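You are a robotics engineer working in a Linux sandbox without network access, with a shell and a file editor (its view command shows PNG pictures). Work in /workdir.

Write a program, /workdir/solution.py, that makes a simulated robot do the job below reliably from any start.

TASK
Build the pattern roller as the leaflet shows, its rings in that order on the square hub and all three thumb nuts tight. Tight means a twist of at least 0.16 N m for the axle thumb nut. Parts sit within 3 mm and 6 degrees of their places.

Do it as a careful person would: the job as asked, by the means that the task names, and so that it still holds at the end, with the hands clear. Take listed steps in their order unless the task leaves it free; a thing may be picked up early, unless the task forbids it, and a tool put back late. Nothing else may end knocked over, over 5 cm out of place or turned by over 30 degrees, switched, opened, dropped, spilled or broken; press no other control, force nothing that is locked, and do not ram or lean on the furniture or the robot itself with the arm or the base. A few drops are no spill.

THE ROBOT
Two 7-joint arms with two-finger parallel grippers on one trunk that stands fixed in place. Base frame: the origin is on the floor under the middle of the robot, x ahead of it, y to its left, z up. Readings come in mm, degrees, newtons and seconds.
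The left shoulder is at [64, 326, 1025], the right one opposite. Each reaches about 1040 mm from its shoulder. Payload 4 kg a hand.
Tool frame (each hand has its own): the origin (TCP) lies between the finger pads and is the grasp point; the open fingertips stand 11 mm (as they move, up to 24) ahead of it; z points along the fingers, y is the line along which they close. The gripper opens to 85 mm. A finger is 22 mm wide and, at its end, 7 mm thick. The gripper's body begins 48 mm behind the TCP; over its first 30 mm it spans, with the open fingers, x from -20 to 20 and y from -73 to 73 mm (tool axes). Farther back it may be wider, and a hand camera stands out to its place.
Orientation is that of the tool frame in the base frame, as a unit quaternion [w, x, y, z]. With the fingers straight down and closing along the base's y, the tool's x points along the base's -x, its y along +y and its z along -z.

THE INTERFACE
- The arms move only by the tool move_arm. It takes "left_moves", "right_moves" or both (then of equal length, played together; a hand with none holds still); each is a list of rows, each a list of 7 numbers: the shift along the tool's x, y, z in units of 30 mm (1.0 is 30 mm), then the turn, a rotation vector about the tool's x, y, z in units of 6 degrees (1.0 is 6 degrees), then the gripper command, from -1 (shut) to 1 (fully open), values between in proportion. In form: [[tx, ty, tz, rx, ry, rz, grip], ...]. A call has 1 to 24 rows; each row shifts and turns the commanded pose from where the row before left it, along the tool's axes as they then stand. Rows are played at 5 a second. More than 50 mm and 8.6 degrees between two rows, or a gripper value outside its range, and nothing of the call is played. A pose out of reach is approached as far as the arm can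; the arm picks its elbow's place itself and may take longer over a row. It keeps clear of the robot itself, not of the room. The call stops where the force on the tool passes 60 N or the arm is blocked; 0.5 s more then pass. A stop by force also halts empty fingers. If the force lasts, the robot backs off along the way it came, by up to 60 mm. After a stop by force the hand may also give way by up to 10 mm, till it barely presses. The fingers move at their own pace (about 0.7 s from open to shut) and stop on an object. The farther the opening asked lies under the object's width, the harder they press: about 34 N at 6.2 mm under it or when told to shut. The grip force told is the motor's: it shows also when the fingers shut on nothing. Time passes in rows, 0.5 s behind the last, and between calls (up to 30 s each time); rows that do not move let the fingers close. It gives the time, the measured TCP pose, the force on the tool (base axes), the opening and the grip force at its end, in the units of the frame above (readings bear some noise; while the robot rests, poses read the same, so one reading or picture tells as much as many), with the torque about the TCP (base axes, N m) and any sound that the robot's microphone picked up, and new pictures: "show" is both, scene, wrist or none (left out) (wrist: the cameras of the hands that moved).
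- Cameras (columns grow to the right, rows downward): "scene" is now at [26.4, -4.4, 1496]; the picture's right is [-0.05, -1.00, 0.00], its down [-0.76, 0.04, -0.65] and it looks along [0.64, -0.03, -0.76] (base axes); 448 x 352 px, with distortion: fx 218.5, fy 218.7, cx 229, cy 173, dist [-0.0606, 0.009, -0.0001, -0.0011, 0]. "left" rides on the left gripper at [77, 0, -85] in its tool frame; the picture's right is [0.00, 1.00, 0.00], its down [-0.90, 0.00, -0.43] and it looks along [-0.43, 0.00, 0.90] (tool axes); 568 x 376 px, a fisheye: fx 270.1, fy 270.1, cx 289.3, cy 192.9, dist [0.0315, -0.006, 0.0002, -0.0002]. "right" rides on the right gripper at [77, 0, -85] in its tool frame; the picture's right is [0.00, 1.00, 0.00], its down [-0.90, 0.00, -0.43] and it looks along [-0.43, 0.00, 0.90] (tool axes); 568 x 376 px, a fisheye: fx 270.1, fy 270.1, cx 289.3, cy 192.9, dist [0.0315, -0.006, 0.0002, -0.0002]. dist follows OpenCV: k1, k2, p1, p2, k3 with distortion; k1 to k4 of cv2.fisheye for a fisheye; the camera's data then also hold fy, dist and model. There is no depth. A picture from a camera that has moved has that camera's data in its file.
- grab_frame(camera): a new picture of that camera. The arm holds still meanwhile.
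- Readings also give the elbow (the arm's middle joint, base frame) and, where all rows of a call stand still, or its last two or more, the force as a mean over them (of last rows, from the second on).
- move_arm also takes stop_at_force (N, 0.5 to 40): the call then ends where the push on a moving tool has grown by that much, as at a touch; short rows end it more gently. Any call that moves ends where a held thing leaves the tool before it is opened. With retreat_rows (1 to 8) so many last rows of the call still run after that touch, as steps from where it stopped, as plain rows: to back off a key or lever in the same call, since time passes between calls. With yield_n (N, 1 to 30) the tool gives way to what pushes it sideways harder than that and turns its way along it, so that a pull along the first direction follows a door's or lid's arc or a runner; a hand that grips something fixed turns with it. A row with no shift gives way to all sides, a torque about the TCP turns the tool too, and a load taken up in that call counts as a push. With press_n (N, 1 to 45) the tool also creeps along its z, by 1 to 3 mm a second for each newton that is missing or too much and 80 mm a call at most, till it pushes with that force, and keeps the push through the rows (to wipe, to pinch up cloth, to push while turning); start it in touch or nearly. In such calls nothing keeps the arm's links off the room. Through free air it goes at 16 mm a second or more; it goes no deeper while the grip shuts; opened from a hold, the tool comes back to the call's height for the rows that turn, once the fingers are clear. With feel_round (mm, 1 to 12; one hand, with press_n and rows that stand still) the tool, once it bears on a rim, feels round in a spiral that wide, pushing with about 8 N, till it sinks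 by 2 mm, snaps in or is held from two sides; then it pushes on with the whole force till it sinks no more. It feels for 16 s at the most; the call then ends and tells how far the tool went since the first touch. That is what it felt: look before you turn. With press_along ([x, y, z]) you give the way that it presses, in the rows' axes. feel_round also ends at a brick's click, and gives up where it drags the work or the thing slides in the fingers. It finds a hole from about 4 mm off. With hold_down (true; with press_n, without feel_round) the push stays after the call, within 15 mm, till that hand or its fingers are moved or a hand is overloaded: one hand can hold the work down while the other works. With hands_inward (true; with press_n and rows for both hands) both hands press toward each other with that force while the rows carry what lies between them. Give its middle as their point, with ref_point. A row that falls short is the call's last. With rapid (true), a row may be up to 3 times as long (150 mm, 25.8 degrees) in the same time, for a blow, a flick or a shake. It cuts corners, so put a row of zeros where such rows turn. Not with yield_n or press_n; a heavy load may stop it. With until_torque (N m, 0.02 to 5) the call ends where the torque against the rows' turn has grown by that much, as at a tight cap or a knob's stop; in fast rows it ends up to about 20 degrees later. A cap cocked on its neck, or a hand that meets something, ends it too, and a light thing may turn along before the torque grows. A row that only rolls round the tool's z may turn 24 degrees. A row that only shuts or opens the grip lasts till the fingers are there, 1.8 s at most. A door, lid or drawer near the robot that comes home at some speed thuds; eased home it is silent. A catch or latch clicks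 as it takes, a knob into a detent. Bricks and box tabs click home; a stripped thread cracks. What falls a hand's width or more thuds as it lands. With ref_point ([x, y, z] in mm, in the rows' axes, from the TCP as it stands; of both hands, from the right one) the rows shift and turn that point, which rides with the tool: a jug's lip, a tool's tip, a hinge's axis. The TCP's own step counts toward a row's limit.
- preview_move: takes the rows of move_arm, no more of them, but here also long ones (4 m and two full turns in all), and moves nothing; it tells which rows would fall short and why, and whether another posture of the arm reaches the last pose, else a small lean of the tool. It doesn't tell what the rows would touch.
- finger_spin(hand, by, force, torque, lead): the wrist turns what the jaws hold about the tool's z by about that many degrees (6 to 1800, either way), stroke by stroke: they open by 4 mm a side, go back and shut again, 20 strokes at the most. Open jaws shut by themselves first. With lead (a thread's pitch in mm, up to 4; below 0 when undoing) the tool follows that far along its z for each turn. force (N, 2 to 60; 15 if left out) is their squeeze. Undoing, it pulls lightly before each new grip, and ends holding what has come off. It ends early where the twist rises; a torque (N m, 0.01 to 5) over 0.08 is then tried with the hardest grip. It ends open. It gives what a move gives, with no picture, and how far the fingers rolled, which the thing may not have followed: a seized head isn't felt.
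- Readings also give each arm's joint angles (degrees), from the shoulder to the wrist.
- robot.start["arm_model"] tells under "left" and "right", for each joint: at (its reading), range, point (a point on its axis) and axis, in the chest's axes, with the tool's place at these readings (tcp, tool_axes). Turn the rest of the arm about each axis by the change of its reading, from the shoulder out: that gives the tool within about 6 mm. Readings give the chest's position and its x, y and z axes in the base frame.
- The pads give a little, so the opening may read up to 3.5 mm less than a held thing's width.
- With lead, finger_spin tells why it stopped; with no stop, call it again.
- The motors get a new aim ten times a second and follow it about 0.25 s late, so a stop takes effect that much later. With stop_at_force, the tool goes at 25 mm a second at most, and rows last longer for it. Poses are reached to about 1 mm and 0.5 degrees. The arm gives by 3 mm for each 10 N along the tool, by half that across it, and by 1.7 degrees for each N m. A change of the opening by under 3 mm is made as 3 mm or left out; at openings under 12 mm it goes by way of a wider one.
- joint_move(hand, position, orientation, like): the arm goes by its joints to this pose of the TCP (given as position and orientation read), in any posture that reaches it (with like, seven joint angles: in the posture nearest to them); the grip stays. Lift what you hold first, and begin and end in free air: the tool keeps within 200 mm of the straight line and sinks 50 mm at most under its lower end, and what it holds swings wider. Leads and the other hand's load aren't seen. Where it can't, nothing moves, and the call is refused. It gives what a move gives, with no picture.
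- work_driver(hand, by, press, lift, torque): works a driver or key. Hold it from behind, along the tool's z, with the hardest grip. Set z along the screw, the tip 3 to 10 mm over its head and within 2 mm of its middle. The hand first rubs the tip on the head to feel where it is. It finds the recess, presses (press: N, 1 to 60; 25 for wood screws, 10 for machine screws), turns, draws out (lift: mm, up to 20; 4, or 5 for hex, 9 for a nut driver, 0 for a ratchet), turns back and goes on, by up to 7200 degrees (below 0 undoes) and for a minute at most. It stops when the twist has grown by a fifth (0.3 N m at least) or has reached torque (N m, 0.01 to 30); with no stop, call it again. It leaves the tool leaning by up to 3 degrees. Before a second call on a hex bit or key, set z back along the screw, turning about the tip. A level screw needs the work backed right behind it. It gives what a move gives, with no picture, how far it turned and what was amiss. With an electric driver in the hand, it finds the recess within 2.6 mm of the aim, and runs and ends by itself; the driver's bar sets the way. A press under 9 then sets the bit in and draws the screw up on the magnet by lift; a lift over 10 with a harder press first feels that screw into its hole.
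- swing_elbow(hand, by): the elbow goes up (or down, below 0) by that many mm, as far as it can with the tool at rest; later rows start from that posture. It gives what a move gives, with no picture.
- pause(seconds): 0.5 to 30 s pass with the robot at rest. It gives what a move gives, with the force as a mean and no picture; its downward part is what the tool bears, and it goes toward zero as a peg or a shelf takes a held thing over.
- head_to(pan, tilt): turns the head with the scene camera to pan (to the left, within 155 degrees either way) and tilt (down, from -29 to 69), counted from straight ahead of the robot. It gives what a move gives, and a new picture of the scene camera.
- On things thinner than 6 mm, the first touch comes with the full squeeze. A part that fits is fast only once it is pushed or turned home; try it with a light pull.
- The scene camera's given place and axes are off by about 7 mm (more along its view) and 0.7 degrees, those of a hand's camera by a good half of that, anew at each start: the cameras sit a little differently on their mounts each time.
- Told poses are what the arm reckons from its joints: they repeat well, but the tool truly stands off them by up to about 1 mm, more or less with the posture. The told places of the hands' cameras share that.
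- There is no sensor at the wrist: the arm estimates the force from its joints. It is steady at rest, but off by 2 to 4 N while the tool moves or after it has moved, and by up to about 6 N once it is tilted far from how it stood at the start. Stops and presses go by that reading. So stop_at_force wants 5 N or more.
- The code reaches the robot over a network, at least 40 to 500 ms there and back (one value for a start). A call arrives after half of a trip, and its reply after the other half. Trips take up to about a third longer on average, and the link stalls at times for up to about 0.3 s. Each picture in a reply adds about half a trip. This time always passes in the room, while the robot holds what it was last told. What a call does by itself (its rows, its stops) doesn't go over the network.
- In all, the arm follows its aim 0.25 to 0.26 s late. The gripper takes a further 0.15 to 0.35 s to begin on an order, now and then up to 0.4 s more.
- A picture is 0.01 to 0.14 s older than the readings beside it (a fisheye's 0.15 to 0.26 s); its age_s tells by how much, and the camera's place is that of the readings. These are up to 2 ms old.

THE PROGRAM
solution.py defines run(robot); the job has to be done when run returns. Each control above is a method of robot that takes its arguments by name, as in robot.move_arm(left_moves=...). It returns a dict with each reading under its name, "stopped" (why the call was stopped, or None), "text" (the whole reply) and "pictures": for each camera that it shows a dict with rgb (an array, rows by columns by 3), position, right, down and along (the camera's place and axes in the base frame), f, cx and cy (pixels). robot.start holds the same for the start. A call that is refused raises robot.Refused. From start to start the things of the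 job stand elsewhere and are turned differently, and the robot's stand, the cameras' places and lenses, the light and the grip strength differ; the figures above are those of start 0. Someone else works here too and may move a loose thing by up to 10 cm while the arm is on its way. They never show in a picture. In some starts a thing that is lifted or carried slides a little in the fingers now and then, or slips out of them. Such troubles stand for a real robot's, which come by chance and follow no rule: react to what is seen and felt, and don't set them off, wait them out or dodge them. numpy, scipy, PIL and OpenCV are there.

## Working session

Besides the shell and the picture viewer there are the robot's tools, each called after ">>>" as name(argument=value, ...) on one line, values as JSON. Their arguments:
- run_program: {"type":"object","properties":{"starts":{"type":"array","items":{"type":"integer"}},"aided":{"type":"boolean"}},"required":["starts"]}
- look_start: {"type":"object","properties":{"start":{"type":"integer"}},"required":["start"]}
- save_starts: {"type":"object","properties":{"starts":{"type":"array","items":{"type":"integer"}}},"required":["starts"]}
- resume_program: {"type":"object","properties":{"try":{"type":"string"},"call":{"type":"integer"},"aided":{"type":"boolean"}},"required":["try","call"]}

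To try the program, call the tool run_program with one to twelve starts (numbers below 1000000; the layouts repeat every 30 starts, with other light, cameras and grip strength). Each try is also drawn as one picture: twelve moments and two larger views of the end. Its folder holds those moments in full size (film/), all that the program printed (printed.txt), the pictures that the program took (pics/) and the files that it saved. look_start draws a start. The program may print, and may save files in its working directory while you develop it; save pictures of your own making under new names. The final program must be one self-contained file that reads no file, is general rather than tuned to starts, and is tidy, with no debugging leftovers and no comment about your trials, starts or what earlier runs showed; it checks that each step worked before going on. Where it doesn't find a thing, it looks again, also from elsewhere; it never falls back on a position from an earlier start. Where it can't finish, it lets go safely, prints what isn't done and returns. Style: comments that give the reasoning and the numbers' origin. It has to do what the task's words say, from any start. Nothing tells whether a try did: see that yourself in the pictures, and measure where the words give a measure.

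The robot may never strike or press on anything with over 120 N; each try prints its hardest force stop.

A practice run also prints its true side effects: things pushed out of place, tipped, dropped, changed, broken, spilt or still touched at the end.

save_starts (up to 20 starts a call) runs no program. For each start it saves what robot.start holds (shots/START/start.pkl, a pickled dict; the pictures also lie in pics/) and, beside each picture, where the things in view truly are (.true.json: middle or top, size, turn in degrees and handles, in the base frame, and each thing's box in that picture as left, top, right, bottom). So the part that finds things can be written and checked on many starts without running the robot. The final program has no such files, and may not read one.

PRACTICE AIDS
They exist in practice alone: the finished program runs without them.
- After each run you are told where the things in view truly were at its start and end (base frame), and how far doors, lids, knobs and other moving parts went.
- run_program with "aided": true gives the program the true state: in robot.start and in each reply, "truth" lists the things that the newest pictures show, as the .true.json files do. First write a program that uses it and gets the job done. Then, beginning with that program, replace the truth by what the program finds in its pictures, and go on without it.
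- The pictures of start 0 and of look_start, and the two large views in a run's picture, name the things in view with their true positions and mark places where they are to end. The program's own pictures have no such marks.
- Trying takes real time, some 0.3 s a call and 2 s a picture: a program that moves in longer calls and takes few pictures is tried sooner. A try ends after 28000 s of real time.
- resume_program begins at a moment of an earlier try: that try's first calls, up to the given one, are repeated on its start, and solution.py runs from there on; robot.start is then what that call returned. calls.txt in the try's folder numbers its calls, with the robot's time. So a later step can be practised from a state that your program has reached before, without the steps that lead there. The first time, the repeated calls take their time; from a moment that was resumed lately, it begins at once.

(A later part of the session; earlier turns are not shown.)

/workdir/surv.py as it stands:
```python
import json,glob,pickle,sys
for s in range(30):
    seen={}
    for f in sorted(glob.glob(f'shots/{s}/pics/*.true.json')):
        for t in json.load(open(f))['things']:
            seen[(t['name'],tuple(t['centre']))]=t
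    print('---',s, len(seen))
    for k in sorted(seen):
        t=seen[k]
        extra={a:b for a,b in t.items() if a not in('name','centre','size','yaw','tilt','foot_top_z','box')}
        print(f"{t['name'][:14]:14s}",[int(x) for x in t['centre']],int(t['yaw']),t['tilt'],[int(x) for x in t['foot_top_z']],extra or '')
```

```bash
cd /workdir; python3 surv.py | tail -n +200 | awk '{printf "%s | ", $0} /^---/{print ""}' | sed 's/  */ /g'
```

```text
roller handle [795, -285, 762] -125 0 [747, 777] | square hub [742, 383, 798] -59 0 [748, 848] | tie sleeve [610, -165, 765] 85 0 [748, 783] | tie sleeve [772, -75, 757] 152 0 [740, 775] | top plate [748, -169, 759] -92 0 [756, 762] | --- 12 16 | 
axle thumb nut [634, -210, 755] 95 0 [748, 762] | axle thumb nut [674, -280, 755] 127 0 [748, 762] | flanged bush [564, 184, 760] -91 180 [750, 771] | flanged bush [634, 123, 754] 1 18 [740, 769] | flower ring [796, 147, 762] 111 0 [748, 776] | foam feed slee [817, 325, 787] 134 14 [737, 837] | leaf ring [517, 369, 759] 79 16 [739, 780] | leaf ring [668, 372, 760] -18 0 [748, 772] | pattern roller [700, 6, 803] -151 0 [740, 867] | ring spacer [587, 263, 752] 98 0 [748, 756] | ring spacer [660, 268, 752] -91 0 [748, 756] | roller handle [751, -380, 763] -36 0 [747, 778] | square hub [750, 251, 798] 94 0 [748, 848] | tie sleeve [510, -389, 757] -77 0 [740, 775] | tie sleeve [557, -444, 752] 176 90 [735, 769] | top plate [767, -245, 759] -96 0 [756, 762] | --- 13 16 | 
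axle thumb nut [512, -289, 749] -24 13 [738, 760] | axle thumb nut [650, -318, 755] -132 0 [748, 762] | flanged bush [532, 199, 758] 79 0 [748, 769] | flanged bush [567, 84, 760] -93 180 [750, 771] | flower ring [796, 43, 762] -128 0 [748, 776] | foam feed slee [767, 246, 790] -93 0 [748, 832] | leaf ring [510, 103, 757] -1 12 [740, 775] | leaf ring [667, 252, 760] -93 0 [748, 772] | pattern roller [620, -179, 803] -118 0 [740, 867] | ring spacer [530, 289, 751] 17 19 [738, 764] | ring spacer [638, 165, 752] 108 0 [748, 756] | roller handle [670, -454, 763] 115 0 [747, 778] | square hub [774, 186, 798] 89 0 [748, 848] | tie sleeve [656, -539, 765] -177 0 [748, 783] | tie sleeve [834, -447, 752] -104 90 [735, 769] | top plate [733, -355, 759] -90 0 [756, 762] | --- 14 16 | 
axle thumb nut [541, -323, 752] -52 48 [733, 772] | axle thumb nut [701, -292, 755] 141 0 [748, 762] | flanged bush [549, 289, 760] -92 180 [750, 771] | flanged bush [711, 225, 754] -29 20 [738, 771] | flower ring [789, 297, 761] -54 16 [737, 786] | foam feed slee [788, 485, 790] 172 0 [748, 832] | leaf ring [505, 441, 759] -149 16 [737, 781] | leaf ring [598, 385, 760] 44 0 [748, 772] | pattern roller [559, 56, 803] -171 0 [740, 867] | ring spacer [613, 253, 752] 163 0 [748, 756] | ring spacer [676, 323, 752] -5 0 [748, 756] | roller handle [782, -244, 763] -144 0 [747, 778] | square hub [731, 418, 798] 158 0 [748, 848] | tie sleeve [595, -240, 765] 174 0 [748, 783] | tie sleeve [639, -185, 765] -31 0 [748, 783] | top plate [734, -122, 759] -83 0 [756, 762] | --- 15 16 | 
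axle thumb nut [563, -345, 755] -84 0 [748, 762] | axle thumb nut [611, -307, 755] -180 0 [748, 762] | flanged bush [523, 182, 758] -123 0 [748, 769] | flanged bush [567, 130, 760] -90 180 [750, 771] | flower ring [807, 126, 761] -178 16 [740, 783] | foam feed slee [801, 285, 790] -165 0 [748, 832] | leaf ring [567, 292, 760] -79 0 [748, 772] | leaf ring [662, 321, 760] -102 0 [748, 772] | pattern roller [734, -84, 803] -80 0 [740, 867] | ring spacer [627, 109, 752] -10 0 [748, 756] | ring spacer [652, 216, 752] 125 0 [748, 756] | roller handle [760, -485, 763] -86 0 [747, 778] | square hub [762, 220, 798] -90 0 [748, 848] | tie sleeve [501, -442, 752] -78 90 [735, 769] | tie sleeve [655, -226, 757] -157 0 [740, 775] | top plate [740, -318, 759] -87 0 [756, 762] | --- 16 16 | 
axle thumb nut [562, -496, 747] -31 0 [740, 754] | axle thumb nut [587, -282, 755] -79 0 [748, 762] | flanged bush [561, 140, 760] -88 180 [750, 771] | flanged bush [811, 154, 750] -46 0 [740, 761] | flower ring [731, 90, 760] -163 13 [738, 782] | foam feed slee [517, 305, 790] -70 0 [748, 832] | leaf ring [517, 218, 760] -158 0 [748, 772] | leaf ring [658, 301, 760] -102 0 [748, 772] | pattern roller [689, -68, 803] 55 0 [740, 867] | ring spacer [576, 87, 750] -170 16 [739, 761] | ring spacer [664, 215, 752] 138 0 [748, 756] | roller handle [741, -348, 763] -85 0 [747, 778] | square hub [646, 102, 798] -45 0 [748, 848] | tie sleeve [636, -377, 765] -75 0 [748, 783] | tie sleeve [694, -405, 765] 121 0 [748, 783] | top plate [716, -257, 759] -87 0 [756, 762] | --- 17 16 | 
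axle thumb nut [529, -338, 751] 115 41 [733, 770] | axle thumb nut [581, -357, 755] 12 0 [748, 762] | flanged bush [588, 162, 760] -91 180 [750, 771] | flanged bush [791, 355, 758] 117 0 [748, 769] | flower ring [807, 141, 762] 176 0 [748, 776] | foam feed slee [905, 215, 782] 48 0 [740, 824] | leaf ring [611, 313, 760] -3 0 [748, 772] | leaf ring [698, 358, 760] -76 0 [748, 772] | pattern roller [687, -88, 803] 108 0 [740, 867] | ring spacer [684, 246, 752] -91 0 [748, 756] | ring spacer [701, 129, 752] -137 0 [748, 756] | roller handle [808, -354, 763] 66 1 [747, 778] | square hub [754, 255, 798] 160 0 [748, 848] | tie sleeve [657, -440, 765] -19 0 [748, 783] | tie sleeve [681, -344, 765] 33 0 [748, 783] | top plate [749, -255, 759] -91 0 [756, 762] | --- 18 16 | 
axle thumb nut [610, -318, 755] -117 0 [748, 762] | axle thumb nut [730, -91, 752] -82 46 [736, 768] | flanged bush [559, 275, 760] -86 180 [750, 771] | flanged bush [571, 318, 758] -171 0 [748, 769] | flower ring [770, 250, 762] -56 0 [748, 776] | foam feed slee [801, 478, 787] 24 12 [738, 835] | leaf ring [530, 421, 760] -119 0 [748, 772] | leaf ring [637, 454, 760] -86 0 [748, 772] | pattern roller [635, 17, 803] 82 0 [740, 867] | ring spacer [647, 295, 752] 138 0 [748, 756] | ring spacer [648, 366, 752] -86 0 [748, 756] | roller handle [792, -275, 763] 73 0 [747, 778] | square hub [729, 355, 798] 165 0 [748, 848] | tie sleeve [556, -166, 765] -74 0 [748, 783] | tie sleeve [611, -162, 765] 156 0 [748, 783] | top plate [766, -167, 759] -91 0 [756, 762] | --- 19 16 | 
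axle thumb nut [715, -223, 751] -166 34 [736, 766] | axle thumb nut [735, -385, 755] 47 0 [748, 762] | flanged bush [574, 178, 758] 20 0 [748, 769] | flanged bush [617, 130, 760] -90 180 [750, 771] | flower ring [737, 206, 762] 106 0 [748, 776] | foam feed slee [850, 319, 790] 4 0 [748, 832] | leaf ring [566, 270, 759] -2 15 [740, 778] | leaf ring [707, 303, 760] -90 0 [748, 772] | pattern roller [695, -65, 803] -176 0 [740, 867] | ring spacer [648, 206, 752] 47 0 [748, 756] | ring spacer [738, 94, 752] 88 0 [748, 756] | roller handle [739, -478, 763] 78 0 [747, 778] | square hub [933, 192, 754] -9 96 [731, 778] | tie sleeve [654, -372, 765] 10 0 [748, 783] | tie sleeve [827, -191, 752] -25 90 [735, 769] | top plate [772, -298, 759] -87 0 [756, 762] | --- 20 16 | 
axle thumb nut [558, -135, 755] -118 0 [748, 762] | axle thumb nut [633, -362, 755] 43 0 [748, 762] | flanged bush [566, 228, 760] -84 180 [750, 771] | flanged bush [804, 284, 756] 133 29 [737, 775] | flower ring [778, 208, 762] 155 0 [748, 776] | foam feed slee [738, 419, 790] -84 0 [748, 832] | leaf ring [547, 400, 760] -84 0 [748, 772] | leaf ring [638, 409, 760] -84 0 [748, 772] | pattern roller [629, 75, 803] 63 0 [740, 867] | ring spacer [665, 201, 752] 88 0 [748, 756] | ring spacer [666, 324, 752] 31 0 [748, 756] | roller handle [719, -353, 762] 163 0 [747, 777] | square hub [559, 334, 798] 173 0 [748, 848] | tie sleeve [560, -250, 765] -132 0 [748, 783] | tie sleeve [642, -126, 765] 166 0 [748, 783] | top plate [755, -187, 759] -86 0 [756, 762] | --- 21 16 | 
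axle thumb nut [541, -250, 755] -52 0 [748, 762] | axle thumb nut [671, -442, 755] -164 0 [748, 762] | flanged bush [545, 302, 758] 89 0 [748, 769] | flanged bush [551, 184, 760] -97 180 [750, 771] | flower ring [788, 136, 761] -152 15 [737, 785] | foam feed slee [803, 329, 790] -13 0 [748, 832] | leaf ring [519, 393, 758] -10 12 [740, 776] | leaf ring [722, 359, 760] 103 0 [748, 772] | pattern roller [608, -52, 803] -150 0 [740, 867] | ring spacer [636, 132, 752] -28 0 [748, 756] | ring spacer [646, 222, 752] -173 0 [748, 756] | roller handle [759, -382, 763] 100 0 [747, 778] | square hub [756, 250, 798] -97 0 [748, 848] | tie sleeve [588, -446, 765] -1 0 [748, 783] | tie sleeve [590, -227, 765] -173 0 [748, 783] | top plate [751, -249, 759] -83 0 [756, 762] | --- 22 16 | 
axle thumb nut [520, -241, 755] 25 0 [748, 762] | axle thumb nut [612, -375, 755] 21 0 [748, 762] | flanged bush [568, 201, 760] -92 180 [750, 771] | flanged bush [647, 225, 758] 94 0 [748, 769] | flower ring [752, 158, 762] 21 0 [748, 776] | foam feed slee [796, 353, 790] 20 0 [748, 832] | leaf ring [548, 369, 760] 1 0 [748, 772] | leaf ring [651, 387, 760] -94 0 [748, 772] | pattern roller [674, -63, 803] 52 0 [740, 867] | ring spacer [584, 264, 752] -145 0 [748, 756] | ring spacer [657, 146, 750] -119 17 [738, 763] | roller handle [809, -387, 761] -24 10 [740, 783] | square hub [793, 277, 798] 120 0 [748, 848] | tie sleeve [686, -416, 765] 1 0 [748, 783] | tie sleeve [689, -361, 765] 65 0 [748, 783] | top plate [729, -245, 759] -89 0 [756, 762] | --- 23 16 | 
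axle thumb nut [611, -453, 747] -38 0 [740, 754] | axle thumb nut [723, -416, 755] 20 0 [748, 762] | flanged bush [547, 283, 758] -92 0 [748, 769] | flanged bush [567, 180, 760] -90 180 [750, 771] | flower ring [809, 194, 761] 53 15 [737, 785] | foam feed slee [815, 413, 786] 66 11 [739, 834] | leaf ring [527, 357, 760] 134 0 [748, 772] | leaf ring [649, 358, 760] 41 0 [748, 772] | pattern roller [677, -65, 803] -46 0 [740, 867] | ring spacer [633, 151, 752] -31 0 [748, 756] | ring spacer [698, 249, 752] 111 0 [748, 756] | roller handle [573, -204, 763] -72 0 [747, 778] | square hub [790, 297, 798] -52 0 [748, 848] | tie sleeve [544, -426, 765] 30 0 [748, 783] | tie sleeve [674, -222, 765] 88 0 [748, 783] | top plate [748, -250, 759] -94 0 [756, 762] | --- 24 16 | 
axle thumb nut [520, -323, 750] 115 29 [735, 765] | axle thumb nut [633, -347, 755] 46 0 [748, 762] | flanged bush [567, 180, 760] -90 180 [750, 771] | flanged bush [671, 124, 755] -180 22 [740, 770] | flower ring [783, 161, 762] -122 0 [748, 776] | foam feed slee [810, 401, 787] 134 13 [740, 834] | leaf ring [535, 322, 760] 140 0 [748, 772] | leaf ring [697, 366, 760] -98 0 [748, 772] | pattern roller [709, -88, 803] 62 0 [740, 867] | ring spacer [637, 269, 752] 119 0 [748, 756] | ring spacer [662, 180, 752] -90 0 [748, 756] | roller handle [695, -420, 763] -100 0 [747, 778] | square hub [732, 294, 798] -76 0 [748, 848] | tie sleeve [546, -425, 765] -151 0 [748, 783] | tie sleeve [645, -177, 752] 3 90 [735, 769] | top plate [740, -267, 759] -87 0 [756, 762] | --- 25 16 | 
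axle thumb nut [510, -487, 749] -165 12 [738, 759] | axle thumb nut [526, -557, 749] 129 11 [738, 759] | flanged bush [530, 60, 758] -166 0 [748, 769] | flanged bush [574, 68, 760] -91 180 [750, 771] | flower ring [726, 37, 762] -93 0 [748, 776] | foam feed slee [510, 165, 787] 87 12 [740, 833] | leaf ring [575, 241, 760] -91 0 [748, 772] | leaf ring [728, 253, 760] 72 0 [748, 772] | pattern roller [704, -149, 803] 116 0 [740, 867] | ring spacer [645, 40, 752] -115 0 [748, 756] | ring spacer [707, 158, 752] 4 0 [748, 756] | roller handle [714, -490, 763] -90 0 [747, 778] | square hub [816, 299, 790] 138 0 [740, 840] | tie sleeve [679, -536, 765] 6 0 [748, 783] | tie sleeve [763, -576, 752] -178 90 [735, 769] | top plate [733, -355, 759] -90 0 [756, 762] | --- 26 16 | 
axle thumb nut [734, -302, 755] 87 0 [748, 762] | axle thumb nut [736, -400, 755] 52 0 [748, 762] | flanged bush [556, 185, 760] -90 180 [750, 771] | flanged bush [707, 301, 758] 79 0 [748, 769] | flower ring [749, 136, 761] -169 15 [739, 783] | foam feed slee [803, 402, 787] 21 13 [740, 834] | leaf ring [588, 284, 760] -10 0 [748, 772] | leaf ring [644, 359, 760] -90 0 [748, 772] | pattern roller [622, 18, 803] 57 0 [740, 867] | ring spacer [612, 198, 752] 171 0 [748, 756] | ring spacer [769, 306, 752] 15 0 [748, 756] | roller handle [813, -384, 763] -25 0 [747, 778] | square hub [735, 234, 798] -120 0 [748, 848] | tie sleeve [599, -262, 765] -63 0 [748, 783] | tie sleeve [642, -285, 765] -92 0 [748, 783] | top plate [771, -216, 759] -92 0 [756, 762] | --- 27 16 | 
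axle thumb nut [514, -160, 755] 24 0 [748, 762] | axle thumb nut [694, -228, 755] -12 0 [748, 762] | flanged bush [510, 320, 755] -74 21 [739, 771] | flanged bush [567, 280, 760] -90 180 [750, 771] | flower ring [788, 240, 762] -49 0 [748, 776] | foam feed slee [797, 452, 790] -27 0 [748, 832] | leaf ring [565, 453, 760] -90 0 [748, 772] | leaf ring [652, 463, 760] 155 0 [748, 772] | pattern roller [667, 43, 803] 125 0 [740, 867] | ring spacer [587, 369, 752] -155 0 [748, 756] | ring spacer [669, 233, 751] -53 21 [737, 766] | roller handle [790, -268, 762] -153 0 [747, 777] | square hub [742, 337, 798] 127 0 [748, 848] | tie sleeve [569, -266, 765] -45 0 [748, 783] | tie sleeve [814, -120, 757] 42 0 [740, 775] | top plate [720, -143, 759] -90 0 [756, 762] | --- 28 16 | 
axle thumb nut [527, -248, 755] 65 0 [748, 762] | axle thumb nut [669, -342, 755] -174 0 [748, 762] | flanged bush [567, 180, 760] -90 180 [750, 771] | flanged bush [682, 262, 758] -52 0 [748, 769] | flower ring [763, 235, 762] -51 0 [748, 776] | foam feed slee [815, 364, 788] 38 16 [737, 839] | leaf ring [513, 361, 758] -33 13 [737, 779] | leaf ring [657, 353, 760] -90 0 [748, 772] | pattern roller [732, -64, 803] 67 0 [740, 867] | ring spacer [506, 213, 749] -22 12 [739, 759] | ring spacer [593, 344, 752] 177 0 [748, 756] | roller handle [805, -421, 762] -65 6 [740, 783] | square hub [577, 251, 798] 131 0 [748, 848] | tie sleeve [584, -186, 765] 124 0 [748, 783] | tie sleeve [614, -398, 765] -83 0 [748, 783] | top plate [736, -260, 759] -93 0 [756, 762] | --- 29 16 | 
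axle thumb nut [511, -132, 750] 93 27 [736, 765] | axle thumb nut [647, -78, 751] -7 42 [735, 768] | flanged bush [510, 222, 750] -26 0 [740, 761] | flanged bush [567, 280, 760] -90 180 [750, 771] | flower ring [757, 277, 762] -90 0 [748, 776] | foam feed slee [822, 408, 787] -5 12 [739, 834] | leaf ring [512, 423, 758] -7 13 [739, 777] | leaf ring [648, 429, 760] -35 0 [748, 772] | pattern roller [674, 98, 803] -65 0 [740, 867] | ring spacer [618, 347, 752] 91 0 [748, 756] | ring spacer [686, 296, 752] 117 0 [748, 756] | roller handle [752, -310, 763] 80 0 [747, 778] | square hub [740, 387, 798] 15 0 [748, 848] | tie sleeve [516, -47, 752] 6 90 [735, 769] | tie sleeve [761, -231, 765] 105 0 [748, 783] | top plate [733, -155, 759] -90 0 [756, 762] | 
```

```bash
cd /workdir; cat > mont.py <<'E'
import cv2,numpy as np,pickle
ims=[]
for s in range(30):
    im=cv2.imread(f'shots/{s}/pics/000_scene.png')[50:230,90:370]
    im=cv2.resize(im,None,fx=2,fy=2,interpolation=cv2.INTER_CUBIC)
    cv2.putText(im,str(s),(5,20),0,0.7,(0,255,255),2)
    ims.append(im)
for k in range(0,30,12):
    part=ims[k:k+12]
    while len(part)%3: part.append(part[0]*0)
    cv2.imwrite(f'v/m{k//12}.png',np.vstack([np.hstack(part[i:i+3]) for i in range(0,len(part),3)]))
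E
python3 mont.py
```

```text
(no output)
```

View /workdir/v/m0.png

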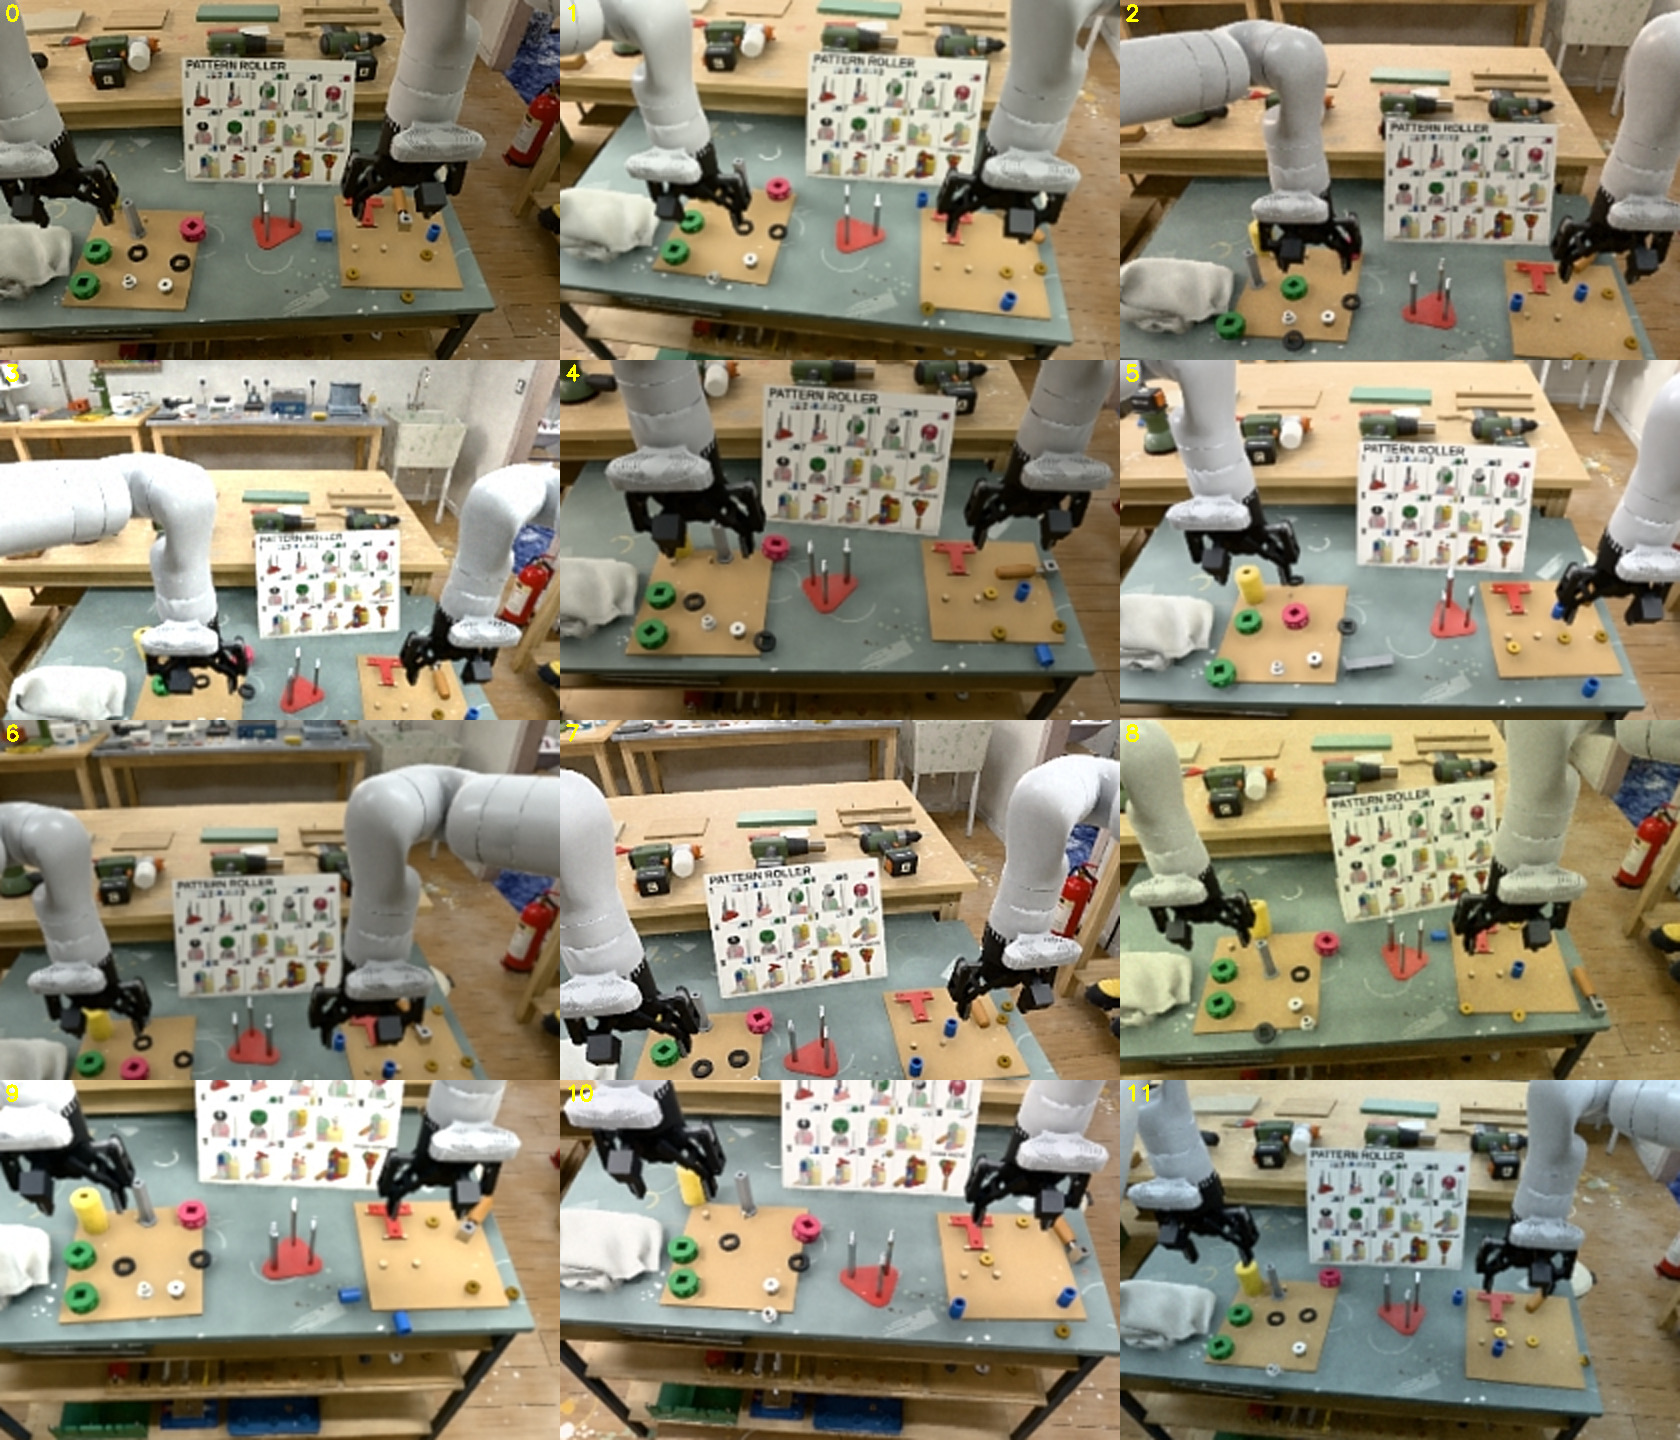

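```bash
cd /workdir; mkdir -p src; cat > src/base0.py <<'E'
import numpy as np, cv2, time, pickle
from scipy.spatial.transform import Rotation as Rot
DOWN=np.array([[-1.,0,0],[0,1,0],[0,0,-1]])
def q2R(q): return Rot.from_quat([q[1],q[2],q[3],q[0]]).as_matrix()
def R2q(R):
    q=Rot.from_matrix(R).as_quat(); return [q[3],q[0],q[1],q[2]]
def rot(axis,deg):
    a=np.array(axis,float); return Rot.from_rotvec(a/np.linalg.norm(a)*np.radians(deg)).as_matrix()
def Rz(d): return rot([0,0,1],d)
def Ry(d): return rot([0,1,0],d)
def Rx(d): return rot([1,0,0],d)
class Arm:
    def __init__(s,robot,name):
        s.robot=robot; s.name=name; s.take(robot.start); s.g=1.0
    def take(s,r):
        s.r=r; s.p=np.array(r[s.name+'_position'],float); s.R=q2R(r[s.name+'_orientation'])
    def rows(s,way,step=45,turn=8):
        p,R=s.p,s.R; out=[]
        for p1,R1 in way:
            p1=np.array(p1,float)
            rv=Rot.from_matrix(R.T@R1).as_rotvec()
            n=max(1,int(np.ceil(max(np.linalg.norm(p1-p)/step,np.degrees(np.linalg.norm(rv))/turn))))
            d=(p1-p)/n
            for i in range(n):
                out.append([*(R.T@d/30),*(np.degrees(rv/n)/6),s.g]); R=R@Rot.from_rotvec(rv/n).as_matrix()
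            p=p1
        return [[float(x) for x in r] for r in out]
    def go(s,p,R=None,show=None,step=45,**kw):
        rows=s.rows([(p,s.R if R is None else R)],step)
        while rows:
            k=dict(kw)
            if len(rows)<=24 and show: k['show']=show
            r=s.robot.move_arm(**{s.name+'_moves':rows[:24]},**k); rows=rows[24:]
            s.take(r)
            if r['stopped']: print('stopped',r['stopped']); break
        return r
    def grip(s,g):
        s.g=g; r=s.robot.move_arm(**{s.name+'_moves':[[0,0,0,0,0,0,g]]}); s.take(r); return r
    def pic(s):
        return s.robot.grab_frame(camera=s.name)
CAM=np.array([77.,0,-85])
E
cat > src/t1.py <<'E'
def run(robot):
    a=Arm(robot,'right')
    # leaflet plane from scene picture
    r=a.go([600,-60,1050],DOWN)
    print(r['text'])
    print({k:v for k,v in r.items() if k not in('text',)})
    R=Ry(-40)@DOWN
    r=a.go([720,-60,1020],R); p=a.pic(); print(p.keys()); print(p['text'])
    r=a.go([800,-60,1000],R); p=a.pic(); print(r['text'])
    r=a.go([840,-60,990],R); p=a.pic(); print(r['text'])
E
cat src/base0.py src/t1.py > solution.py
python3 - <<'E'
import numpy as np,json
c=json.load(open('/workdir/shots/0/pics/000_scene.json'))
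for u,v in [(181,79),(267,80),(183,141),(263,142)]:
    d=np.array(c['along'])+np.array(c['right'])*(u-c['cx'])/c['f']+np.array(c['down'])*(v-c['cy'])/c['f']
    print([ (np.array(c['position'])+d*(z-c['position'][2])/d[2]).round() for z in (740,850,950)])
E
```

```text
[array([1559.,  256.,  740.]), array([1336.,  218.,  850.]), array([1133.,  184.,  950.])]
[array([1511., -353.,  740.]), array([1295., -303.,  850.]), array([1099., -256.,  950.])]
[array([894., 187., 740.]), array([768., 159., 850.]), array([653., 134., 950.])]
[array([ 864., -225.,  740.]), array([ 742., -193.,  850.]), array([ 631., -163.,  950.])]
```

```bash
cd /workdir; cat > src/t1.py <<'E'
def run(robot):
    a=Arm(robot,'right')
    r=a.go([600,-60,1080],DOWN)
    print(r['text'])
    print({k:v for k,v in r.items() if k not in('text',)})
    R=Ry(-36.5)@DOWN
    n=np.array([0.88,0,-0.47]); up=np.array([0.47,0,0.88]); side=np.array([0,1.,0])
    o=np.array([880,-20,740.])
    for h in (290,210,140):
        for y in ((-130,0,130) if h!=210 else (130,0,-130)):
            c=o+up*h+side*y-n*(185)
            r=a.go(c-R@CAM,R,show='wrist',step=30); print(h,y,r['right_position'],r['stopped'])
    p=a.pic(); print(p.keys()); print(p['text'])
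    a.go([600,-60,1080],DOWN)
E
cat src/base0.py src/t1.py > solution.py
```

```text
(no output)
```

>>> run_program(starts=[0], aided=true)

```text
start 0: the program ran to its end; ended at 19 s after 12 calls; force stops 0; side effects: none; picture: runs/004_start0/film.png
truly, at the start (base frame, mm): pattern roller frame middle [719.0, -42.0, 803.0], turned 10.0 degrees; square hub middle [718.0, 286.0, 798.0], turned -128.0 degrees; leaf ring middle [565.0, 372.0, 760.0], turned -95.0 degrees; ring spacer middle [654.0, 276.0, 752.0], turned -95.0 degrees; flower ring middle [710.0, 155.0, 762.0], turned -132.0 degrees; ring spacer middle [622.0, 178.0, 752.0], turned -10.0 degrees; leaf ring middle [656.0, 364.0, 760.0], turned -95.0 degrees; flanged bush middle [573.0, 280.0, 758.0], turned 179.0 degrees; foam feed sleeve middle [823.0, 371.0, 787.0], turned -86.0 degrees; flanged bush middle [552.0, 199.0, 760.0], turned -95.0 degrees; tie sleeve middle [685.0, -146.0, 752.0], turned -5.0 degrees; tie sleeve middle [669.0, -396.0, 765.0], turned -55.0 degrees; roller handle middle [758.0, -343.0, 763.0], turned 85.0 degrees; top plate middle [751.0, -254.0, 759.0], turned -95.0 degrees; axle thumb nut middle [510.0, -300.0, 747.0], turned -106.0 degrees; axle thumb nut middle [569.0, -193.0, 755.0], turned -60.0 degrees
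truly, at the end (base frame, mm): pattern roller frame middle [719.0, -42.0, 803.0], turned 10.0 degrees; square hub middle [718.0, 286.0, 798.0], turned -128.0 degrees; leaf ring middle [565.0, 372.0, 760.0], turned -95.0 degrees; ring spacer middle [654.0, 276.0, 752.0], turned -95.0 degrees; flower ring middle [710.0, 155.0, 762.0], turned -132.0 degrees; ring spacer middle [622.0, 178.0, 752.0], turned -10.0 degrees; leaf ring middle [656.0, 364.0, 760.0], turned -95.0 degrees; flanged bush middle [573.0, 280.0, 758.0], turned 179.0 degrees; foam feed sleeve middle [823.0, 371.0, 787.0], turned -86.0 degrees; flanged bush middle [552.0, 199.0, 760.0], turned -95.0 degrees; tie sleeve middle [685.0, -146.0, 752.0], turned -5.0 degrees; tie sleeve middle [669.0, -396.0, 765.0], turned -55.0 degrees; roller handle middle [758.0, -343.0, 763.0], turned 85.0 degrees; top plate middle [751.0, -254.0, 759.0], turned -95.0 degrees; axle thumb nut middle [510.0, -300.0, 747.0], turned -106.0 degrees; axle thumb nut middle [569.0, -193.0, 755.0], turned -60.0 degrees
718.0, 286.0, 798.0], 'size': [38.0, 38.0, 100.0], 'yaw': -128.0, 'tilt': 0, 'foot_top_z': [748.0, 848.0]}, {'name': 'leaf ring', 'centre': [565.0, 372.0, 760.0], 'size': [57.0, 57.0, 24.0], 'yaw': -95.0, 'tilt': 0, 'foot_top_z': [748.0, 772.0]}, {'name': 'ring spacer', 'centre': [654.0, 276.0, 752.0], 'size': [44.0, 44.0, 8.0], 'yaw': -95.0, 'tilt': 0, 'foot_top_z': [748.0, 756.0]}, {'name': 'flower ring', 'centre': [710.0, 155.0, 762.0], 'size': [57.0, 57.0, 28.0], 'yaw': -132.0, 'tilt': 0, 'foot_top_z': [748.0, 776.0]}, {'name': 'ring spacer', 'centre': [622.0, 178.0, 752.0], 'size': [44.0, 44.0, 8.0], 'yaw': -10.0, 'tilt': 0, 'foot_top_z': [748.0, 756.0]}, {'name': 'leaf ring', 'centre': [656.0, 364.0, 760.0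], 'size': [57.0, 57.0, 24.0], 'yaw': -95.0, 'tilt': 0, 'foot_top_z': [748.0, 772.0]}, {'name': 'flanged bush', 'centre': [573.0, 280.0, 758.0], 'size': [28.0, 28.0, 21.0], 'yaw': 179.0, 'tilt': 0, 'foot_top_z': [748.0, 769.0]}, {'name': 'foam feed sleeve', 'centre': [823.0, 371.0, 787.0], 'size': [55.0, 55.0, 84.0], 'yaw': -86.0, 'tilt': 12, 'foot_top_z': [739.0, 834.0]}, {'name': 'flanged bush', 'centre': [552.0, 199.0, 760.0], 'size': [28.0, 28.0, 21.0], 'yaw': -95.0, 'tilt': 180, 'foot_top_z': [750.0, 771.0]}, {'name': 'tie sleeve', 'centre': [685.0, -146.0, 752.0], 'size': [26.0, 26.0, 35.0], 'yaw': -5.0, 'tilt': 90, 'foot_top_z': [735.0, 769.0]}, {'name': 'tie sleeve', 'centre': [669.0, -396.0, 765.0], 'size': [26.0, 26.0, 35.0], 'yaw': -55.0, 'tilt': 0, 'foot_top_z': [748.0, 783.0]}, {'name': 'roller handle', 'centre': [758.0, -343.0, 763.0], 'size': [29.0, 131.0, 30.0], 'yaw': 85.0, 'tilt': 0, 'foot_top_z': [747.0, 778.0]}, {'name': 'top plate', 'centre': [751.0, -254.0, 759.0], 'size': [88.0, 93.0, 6.0], 'yaw': -95.0, 'tilt': 0, 'foot_top_z': [756.0, 762.0]}, {'name': 'axle thumb nut', 'centre': [510.0, -300.0, 747.0], 'size': [28.0, 28.0, 14.0], 'yaw': -106.0, 'tilt': 0, 'foot_top_z': [740.0, 754.0]}, {'name': 'axle thumb nut', 'centre': [569.0, -193.0, 755.0], 'size': [28.0, 28.0, 14.0], 'yaw': -60.0, 'tilt': 0, 'foot_top_z': [748.0, 762.0]}], 'pictures': {}}
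290 -130 [748.7, -97.0, 1070.5] None
290 0 [756.1, -94.3, 1069.7] None
290 130 [761.4, -88.7, 1067.9] None
210 130 [770.4, -75.8, 1062.0] None
210 0 [790.8, -68.7, 1050.6] None
210 -130 [926.9, -149.3, 988.3] None
140 -130 [896.6, -150.4, 929.3] None
140 0 [893.9, -20.4, 926.5] None
140 130 [894.0, -20.5, 926.8] None
dict_keys(['stopped', 'text', 'taken', 'truth', 'pictures'])
taken
```

```bash
cd /workdir; ls runs/004_start0 runs/004_start0/pics; cut -c1-400 runs/004_start0/printed.txt | head -30; cat runs/004_start0/calls.txt | cut -c1-300
```

```text
runs/004_start0:
calls.txt
film
film.png
pics
printed.txt
solution.py

runs/004_start0/pics:
000_left.json
000_left.png
000_right.json
000_right.png
000_scene.json
000_scene.png
002_right.json
002_right.png
003_right.json
003_right.png
004_right.json
004_right.png
006_right.json
006_right.png
007_right.json
007_right.png
008_right.json
008_right.png
010_right.json
010_right.png
011_right.json
011_right.png
012_right.json
012_right.png
013_right.json
013_right.png
time_s: 1.7
left_position: [473.2, 267.2, 1052.5]
left_orientation: [0.001, 0.0, 1.0, 0.0]
left_ft_force: [-0.5, 0.7, 0.1]
left_ft_torque: [-0.16, -0.08, -0.08]
left_finger_gap: 85.3
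left_grip_force: 0.0
left_joint angles: [138.0, -44.7, 83.5, 89.0, 44.6, 95.2, 128.0]
left_elbow: [284.0, 516.9, 1329.1]
right_position: [598.6, -59.5, 1079.9]
right_orientation: [-0.002, 0.001, 1.0, -0.001]
right_ft_force: [0.5, -0.6, -0.3]
right_ft_torque: [0.18, 0.1, -0.14]
right_finger_gap: 85.3
right_grip_force: 0.1
right_joint angles: [16.9, 48.5, -38.6, 31.9, 28.8, 104.9, 143.1]
right_elbow: [361.1, -245.9, 1306.9]
right joints allow a turn about the tool's z of: [330.0, -30.0]
chest position: [0.0, 0.0, 1024.8]
chest axes: [[1.0, 0.0001, 0.0001], [-0.0001, 1.0, 0.0], [-0.0001, 0.0, 1.0]]
head pan, tilt: [-3.1, 49.8]
{'stopped': None, 'time_s': 1.7, 'left_position': [473.2, 267.2, 1052.5], 'left_orientation': [0.001, 0.0, 1.0, 0.0], 'left_ft_force': [-0.5, 0.7, 0.1], 'left_ft_torque': [-0.16, -0.08, -0.08], 'left_finger_gap': 85.3, 'left_grip_force': 0.0, 'left_joint angles': [138.0, -44.7, 83.5, 89.0, 44.6, 95.2, 128.0], 'left_elbow': [284.0, 516.9, 1329.1], 'right_position': [598.6, -59.5, 1079.9], 'right_or
290 -130 [748.7, -97.0, 1070.5] None
290 0 [756.1, -94.3, 1069.7] None
290 130 [761.4, -88.7, 1067.9] None
210 130 [770.4, -75.8, 1062.0] None
210 0 [790.8, -68.7, 1050.6] None
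210 -130 [926.9, -149.3, 988.3] None
140 -130 [896.6, -150.4, 929.3] None
140 0 [893.9, -20.4, 926.5] None
1 1.7 s move_arm
2 4.0 s move_arm
3 4.9 s move_arm
4 6.1 s move_arm
5 7.2 s move_arm
6 8.9 s move_arm
7 11.8 s move_arm
8 13.4 s move_arm
9 15.5 s move_arm
10 16.4 s move_arm
11 16.6 s grab_frame
12 19.3 s move_arm
```

View /workdir/runs/004_start0/film.png

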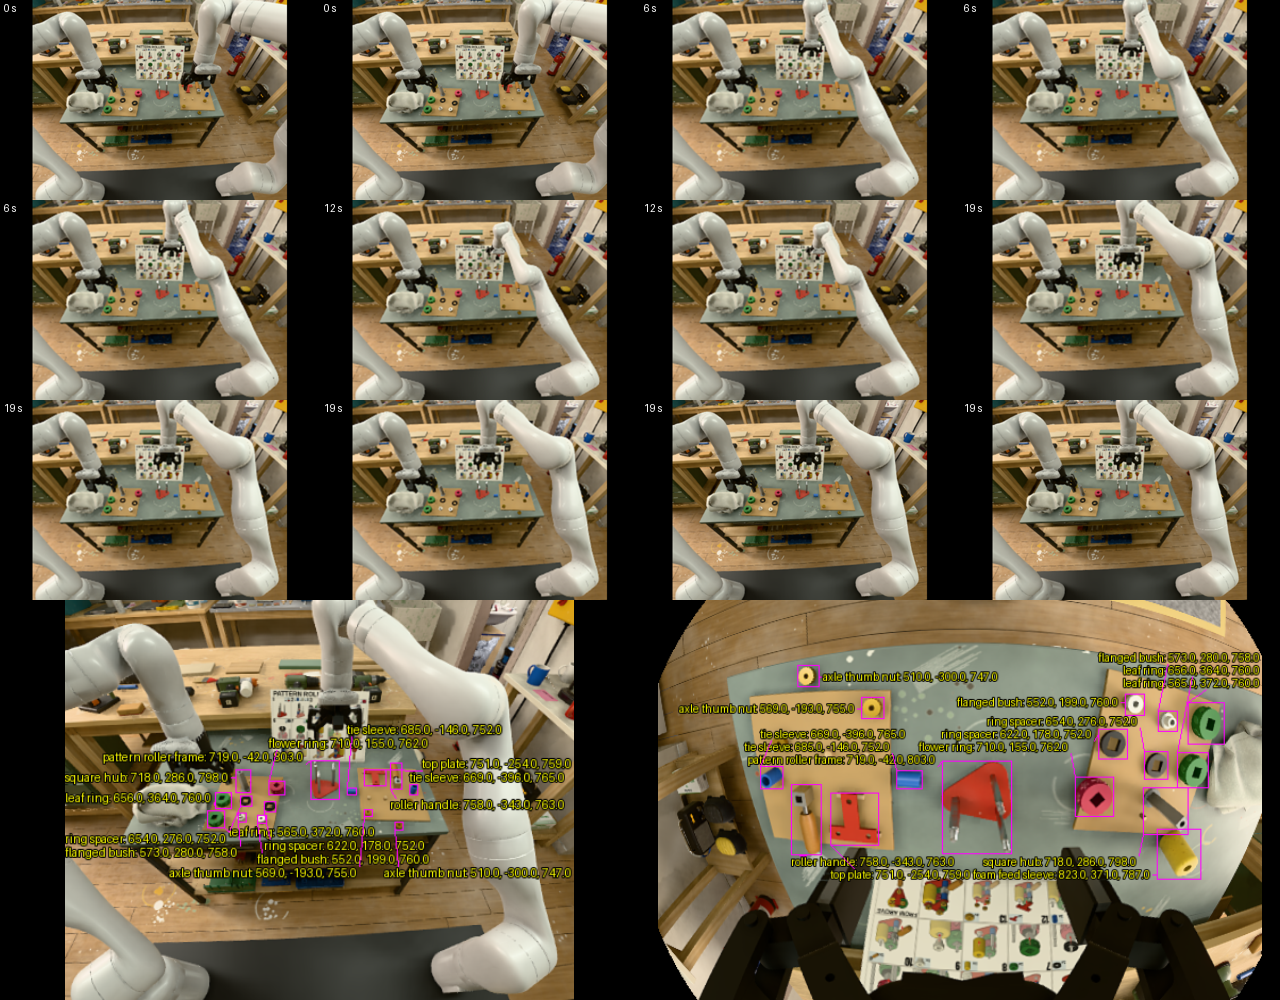

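```bash
cd /workdir; python3 - <<'E'
import cv2,numpy as np
for n in ('008','010','011','007'):
    im=cv2.imread(f'runs/004_start0/pics/{n}_right.png')[::-1,::-1]
    cv2.imwrite(f'v/l{n}.png',cv2.resize(im,None,fx=2.6,fy=2.6,interpolation=cv2.INTER_CUBIC))
E
```

```text
(no output)
```

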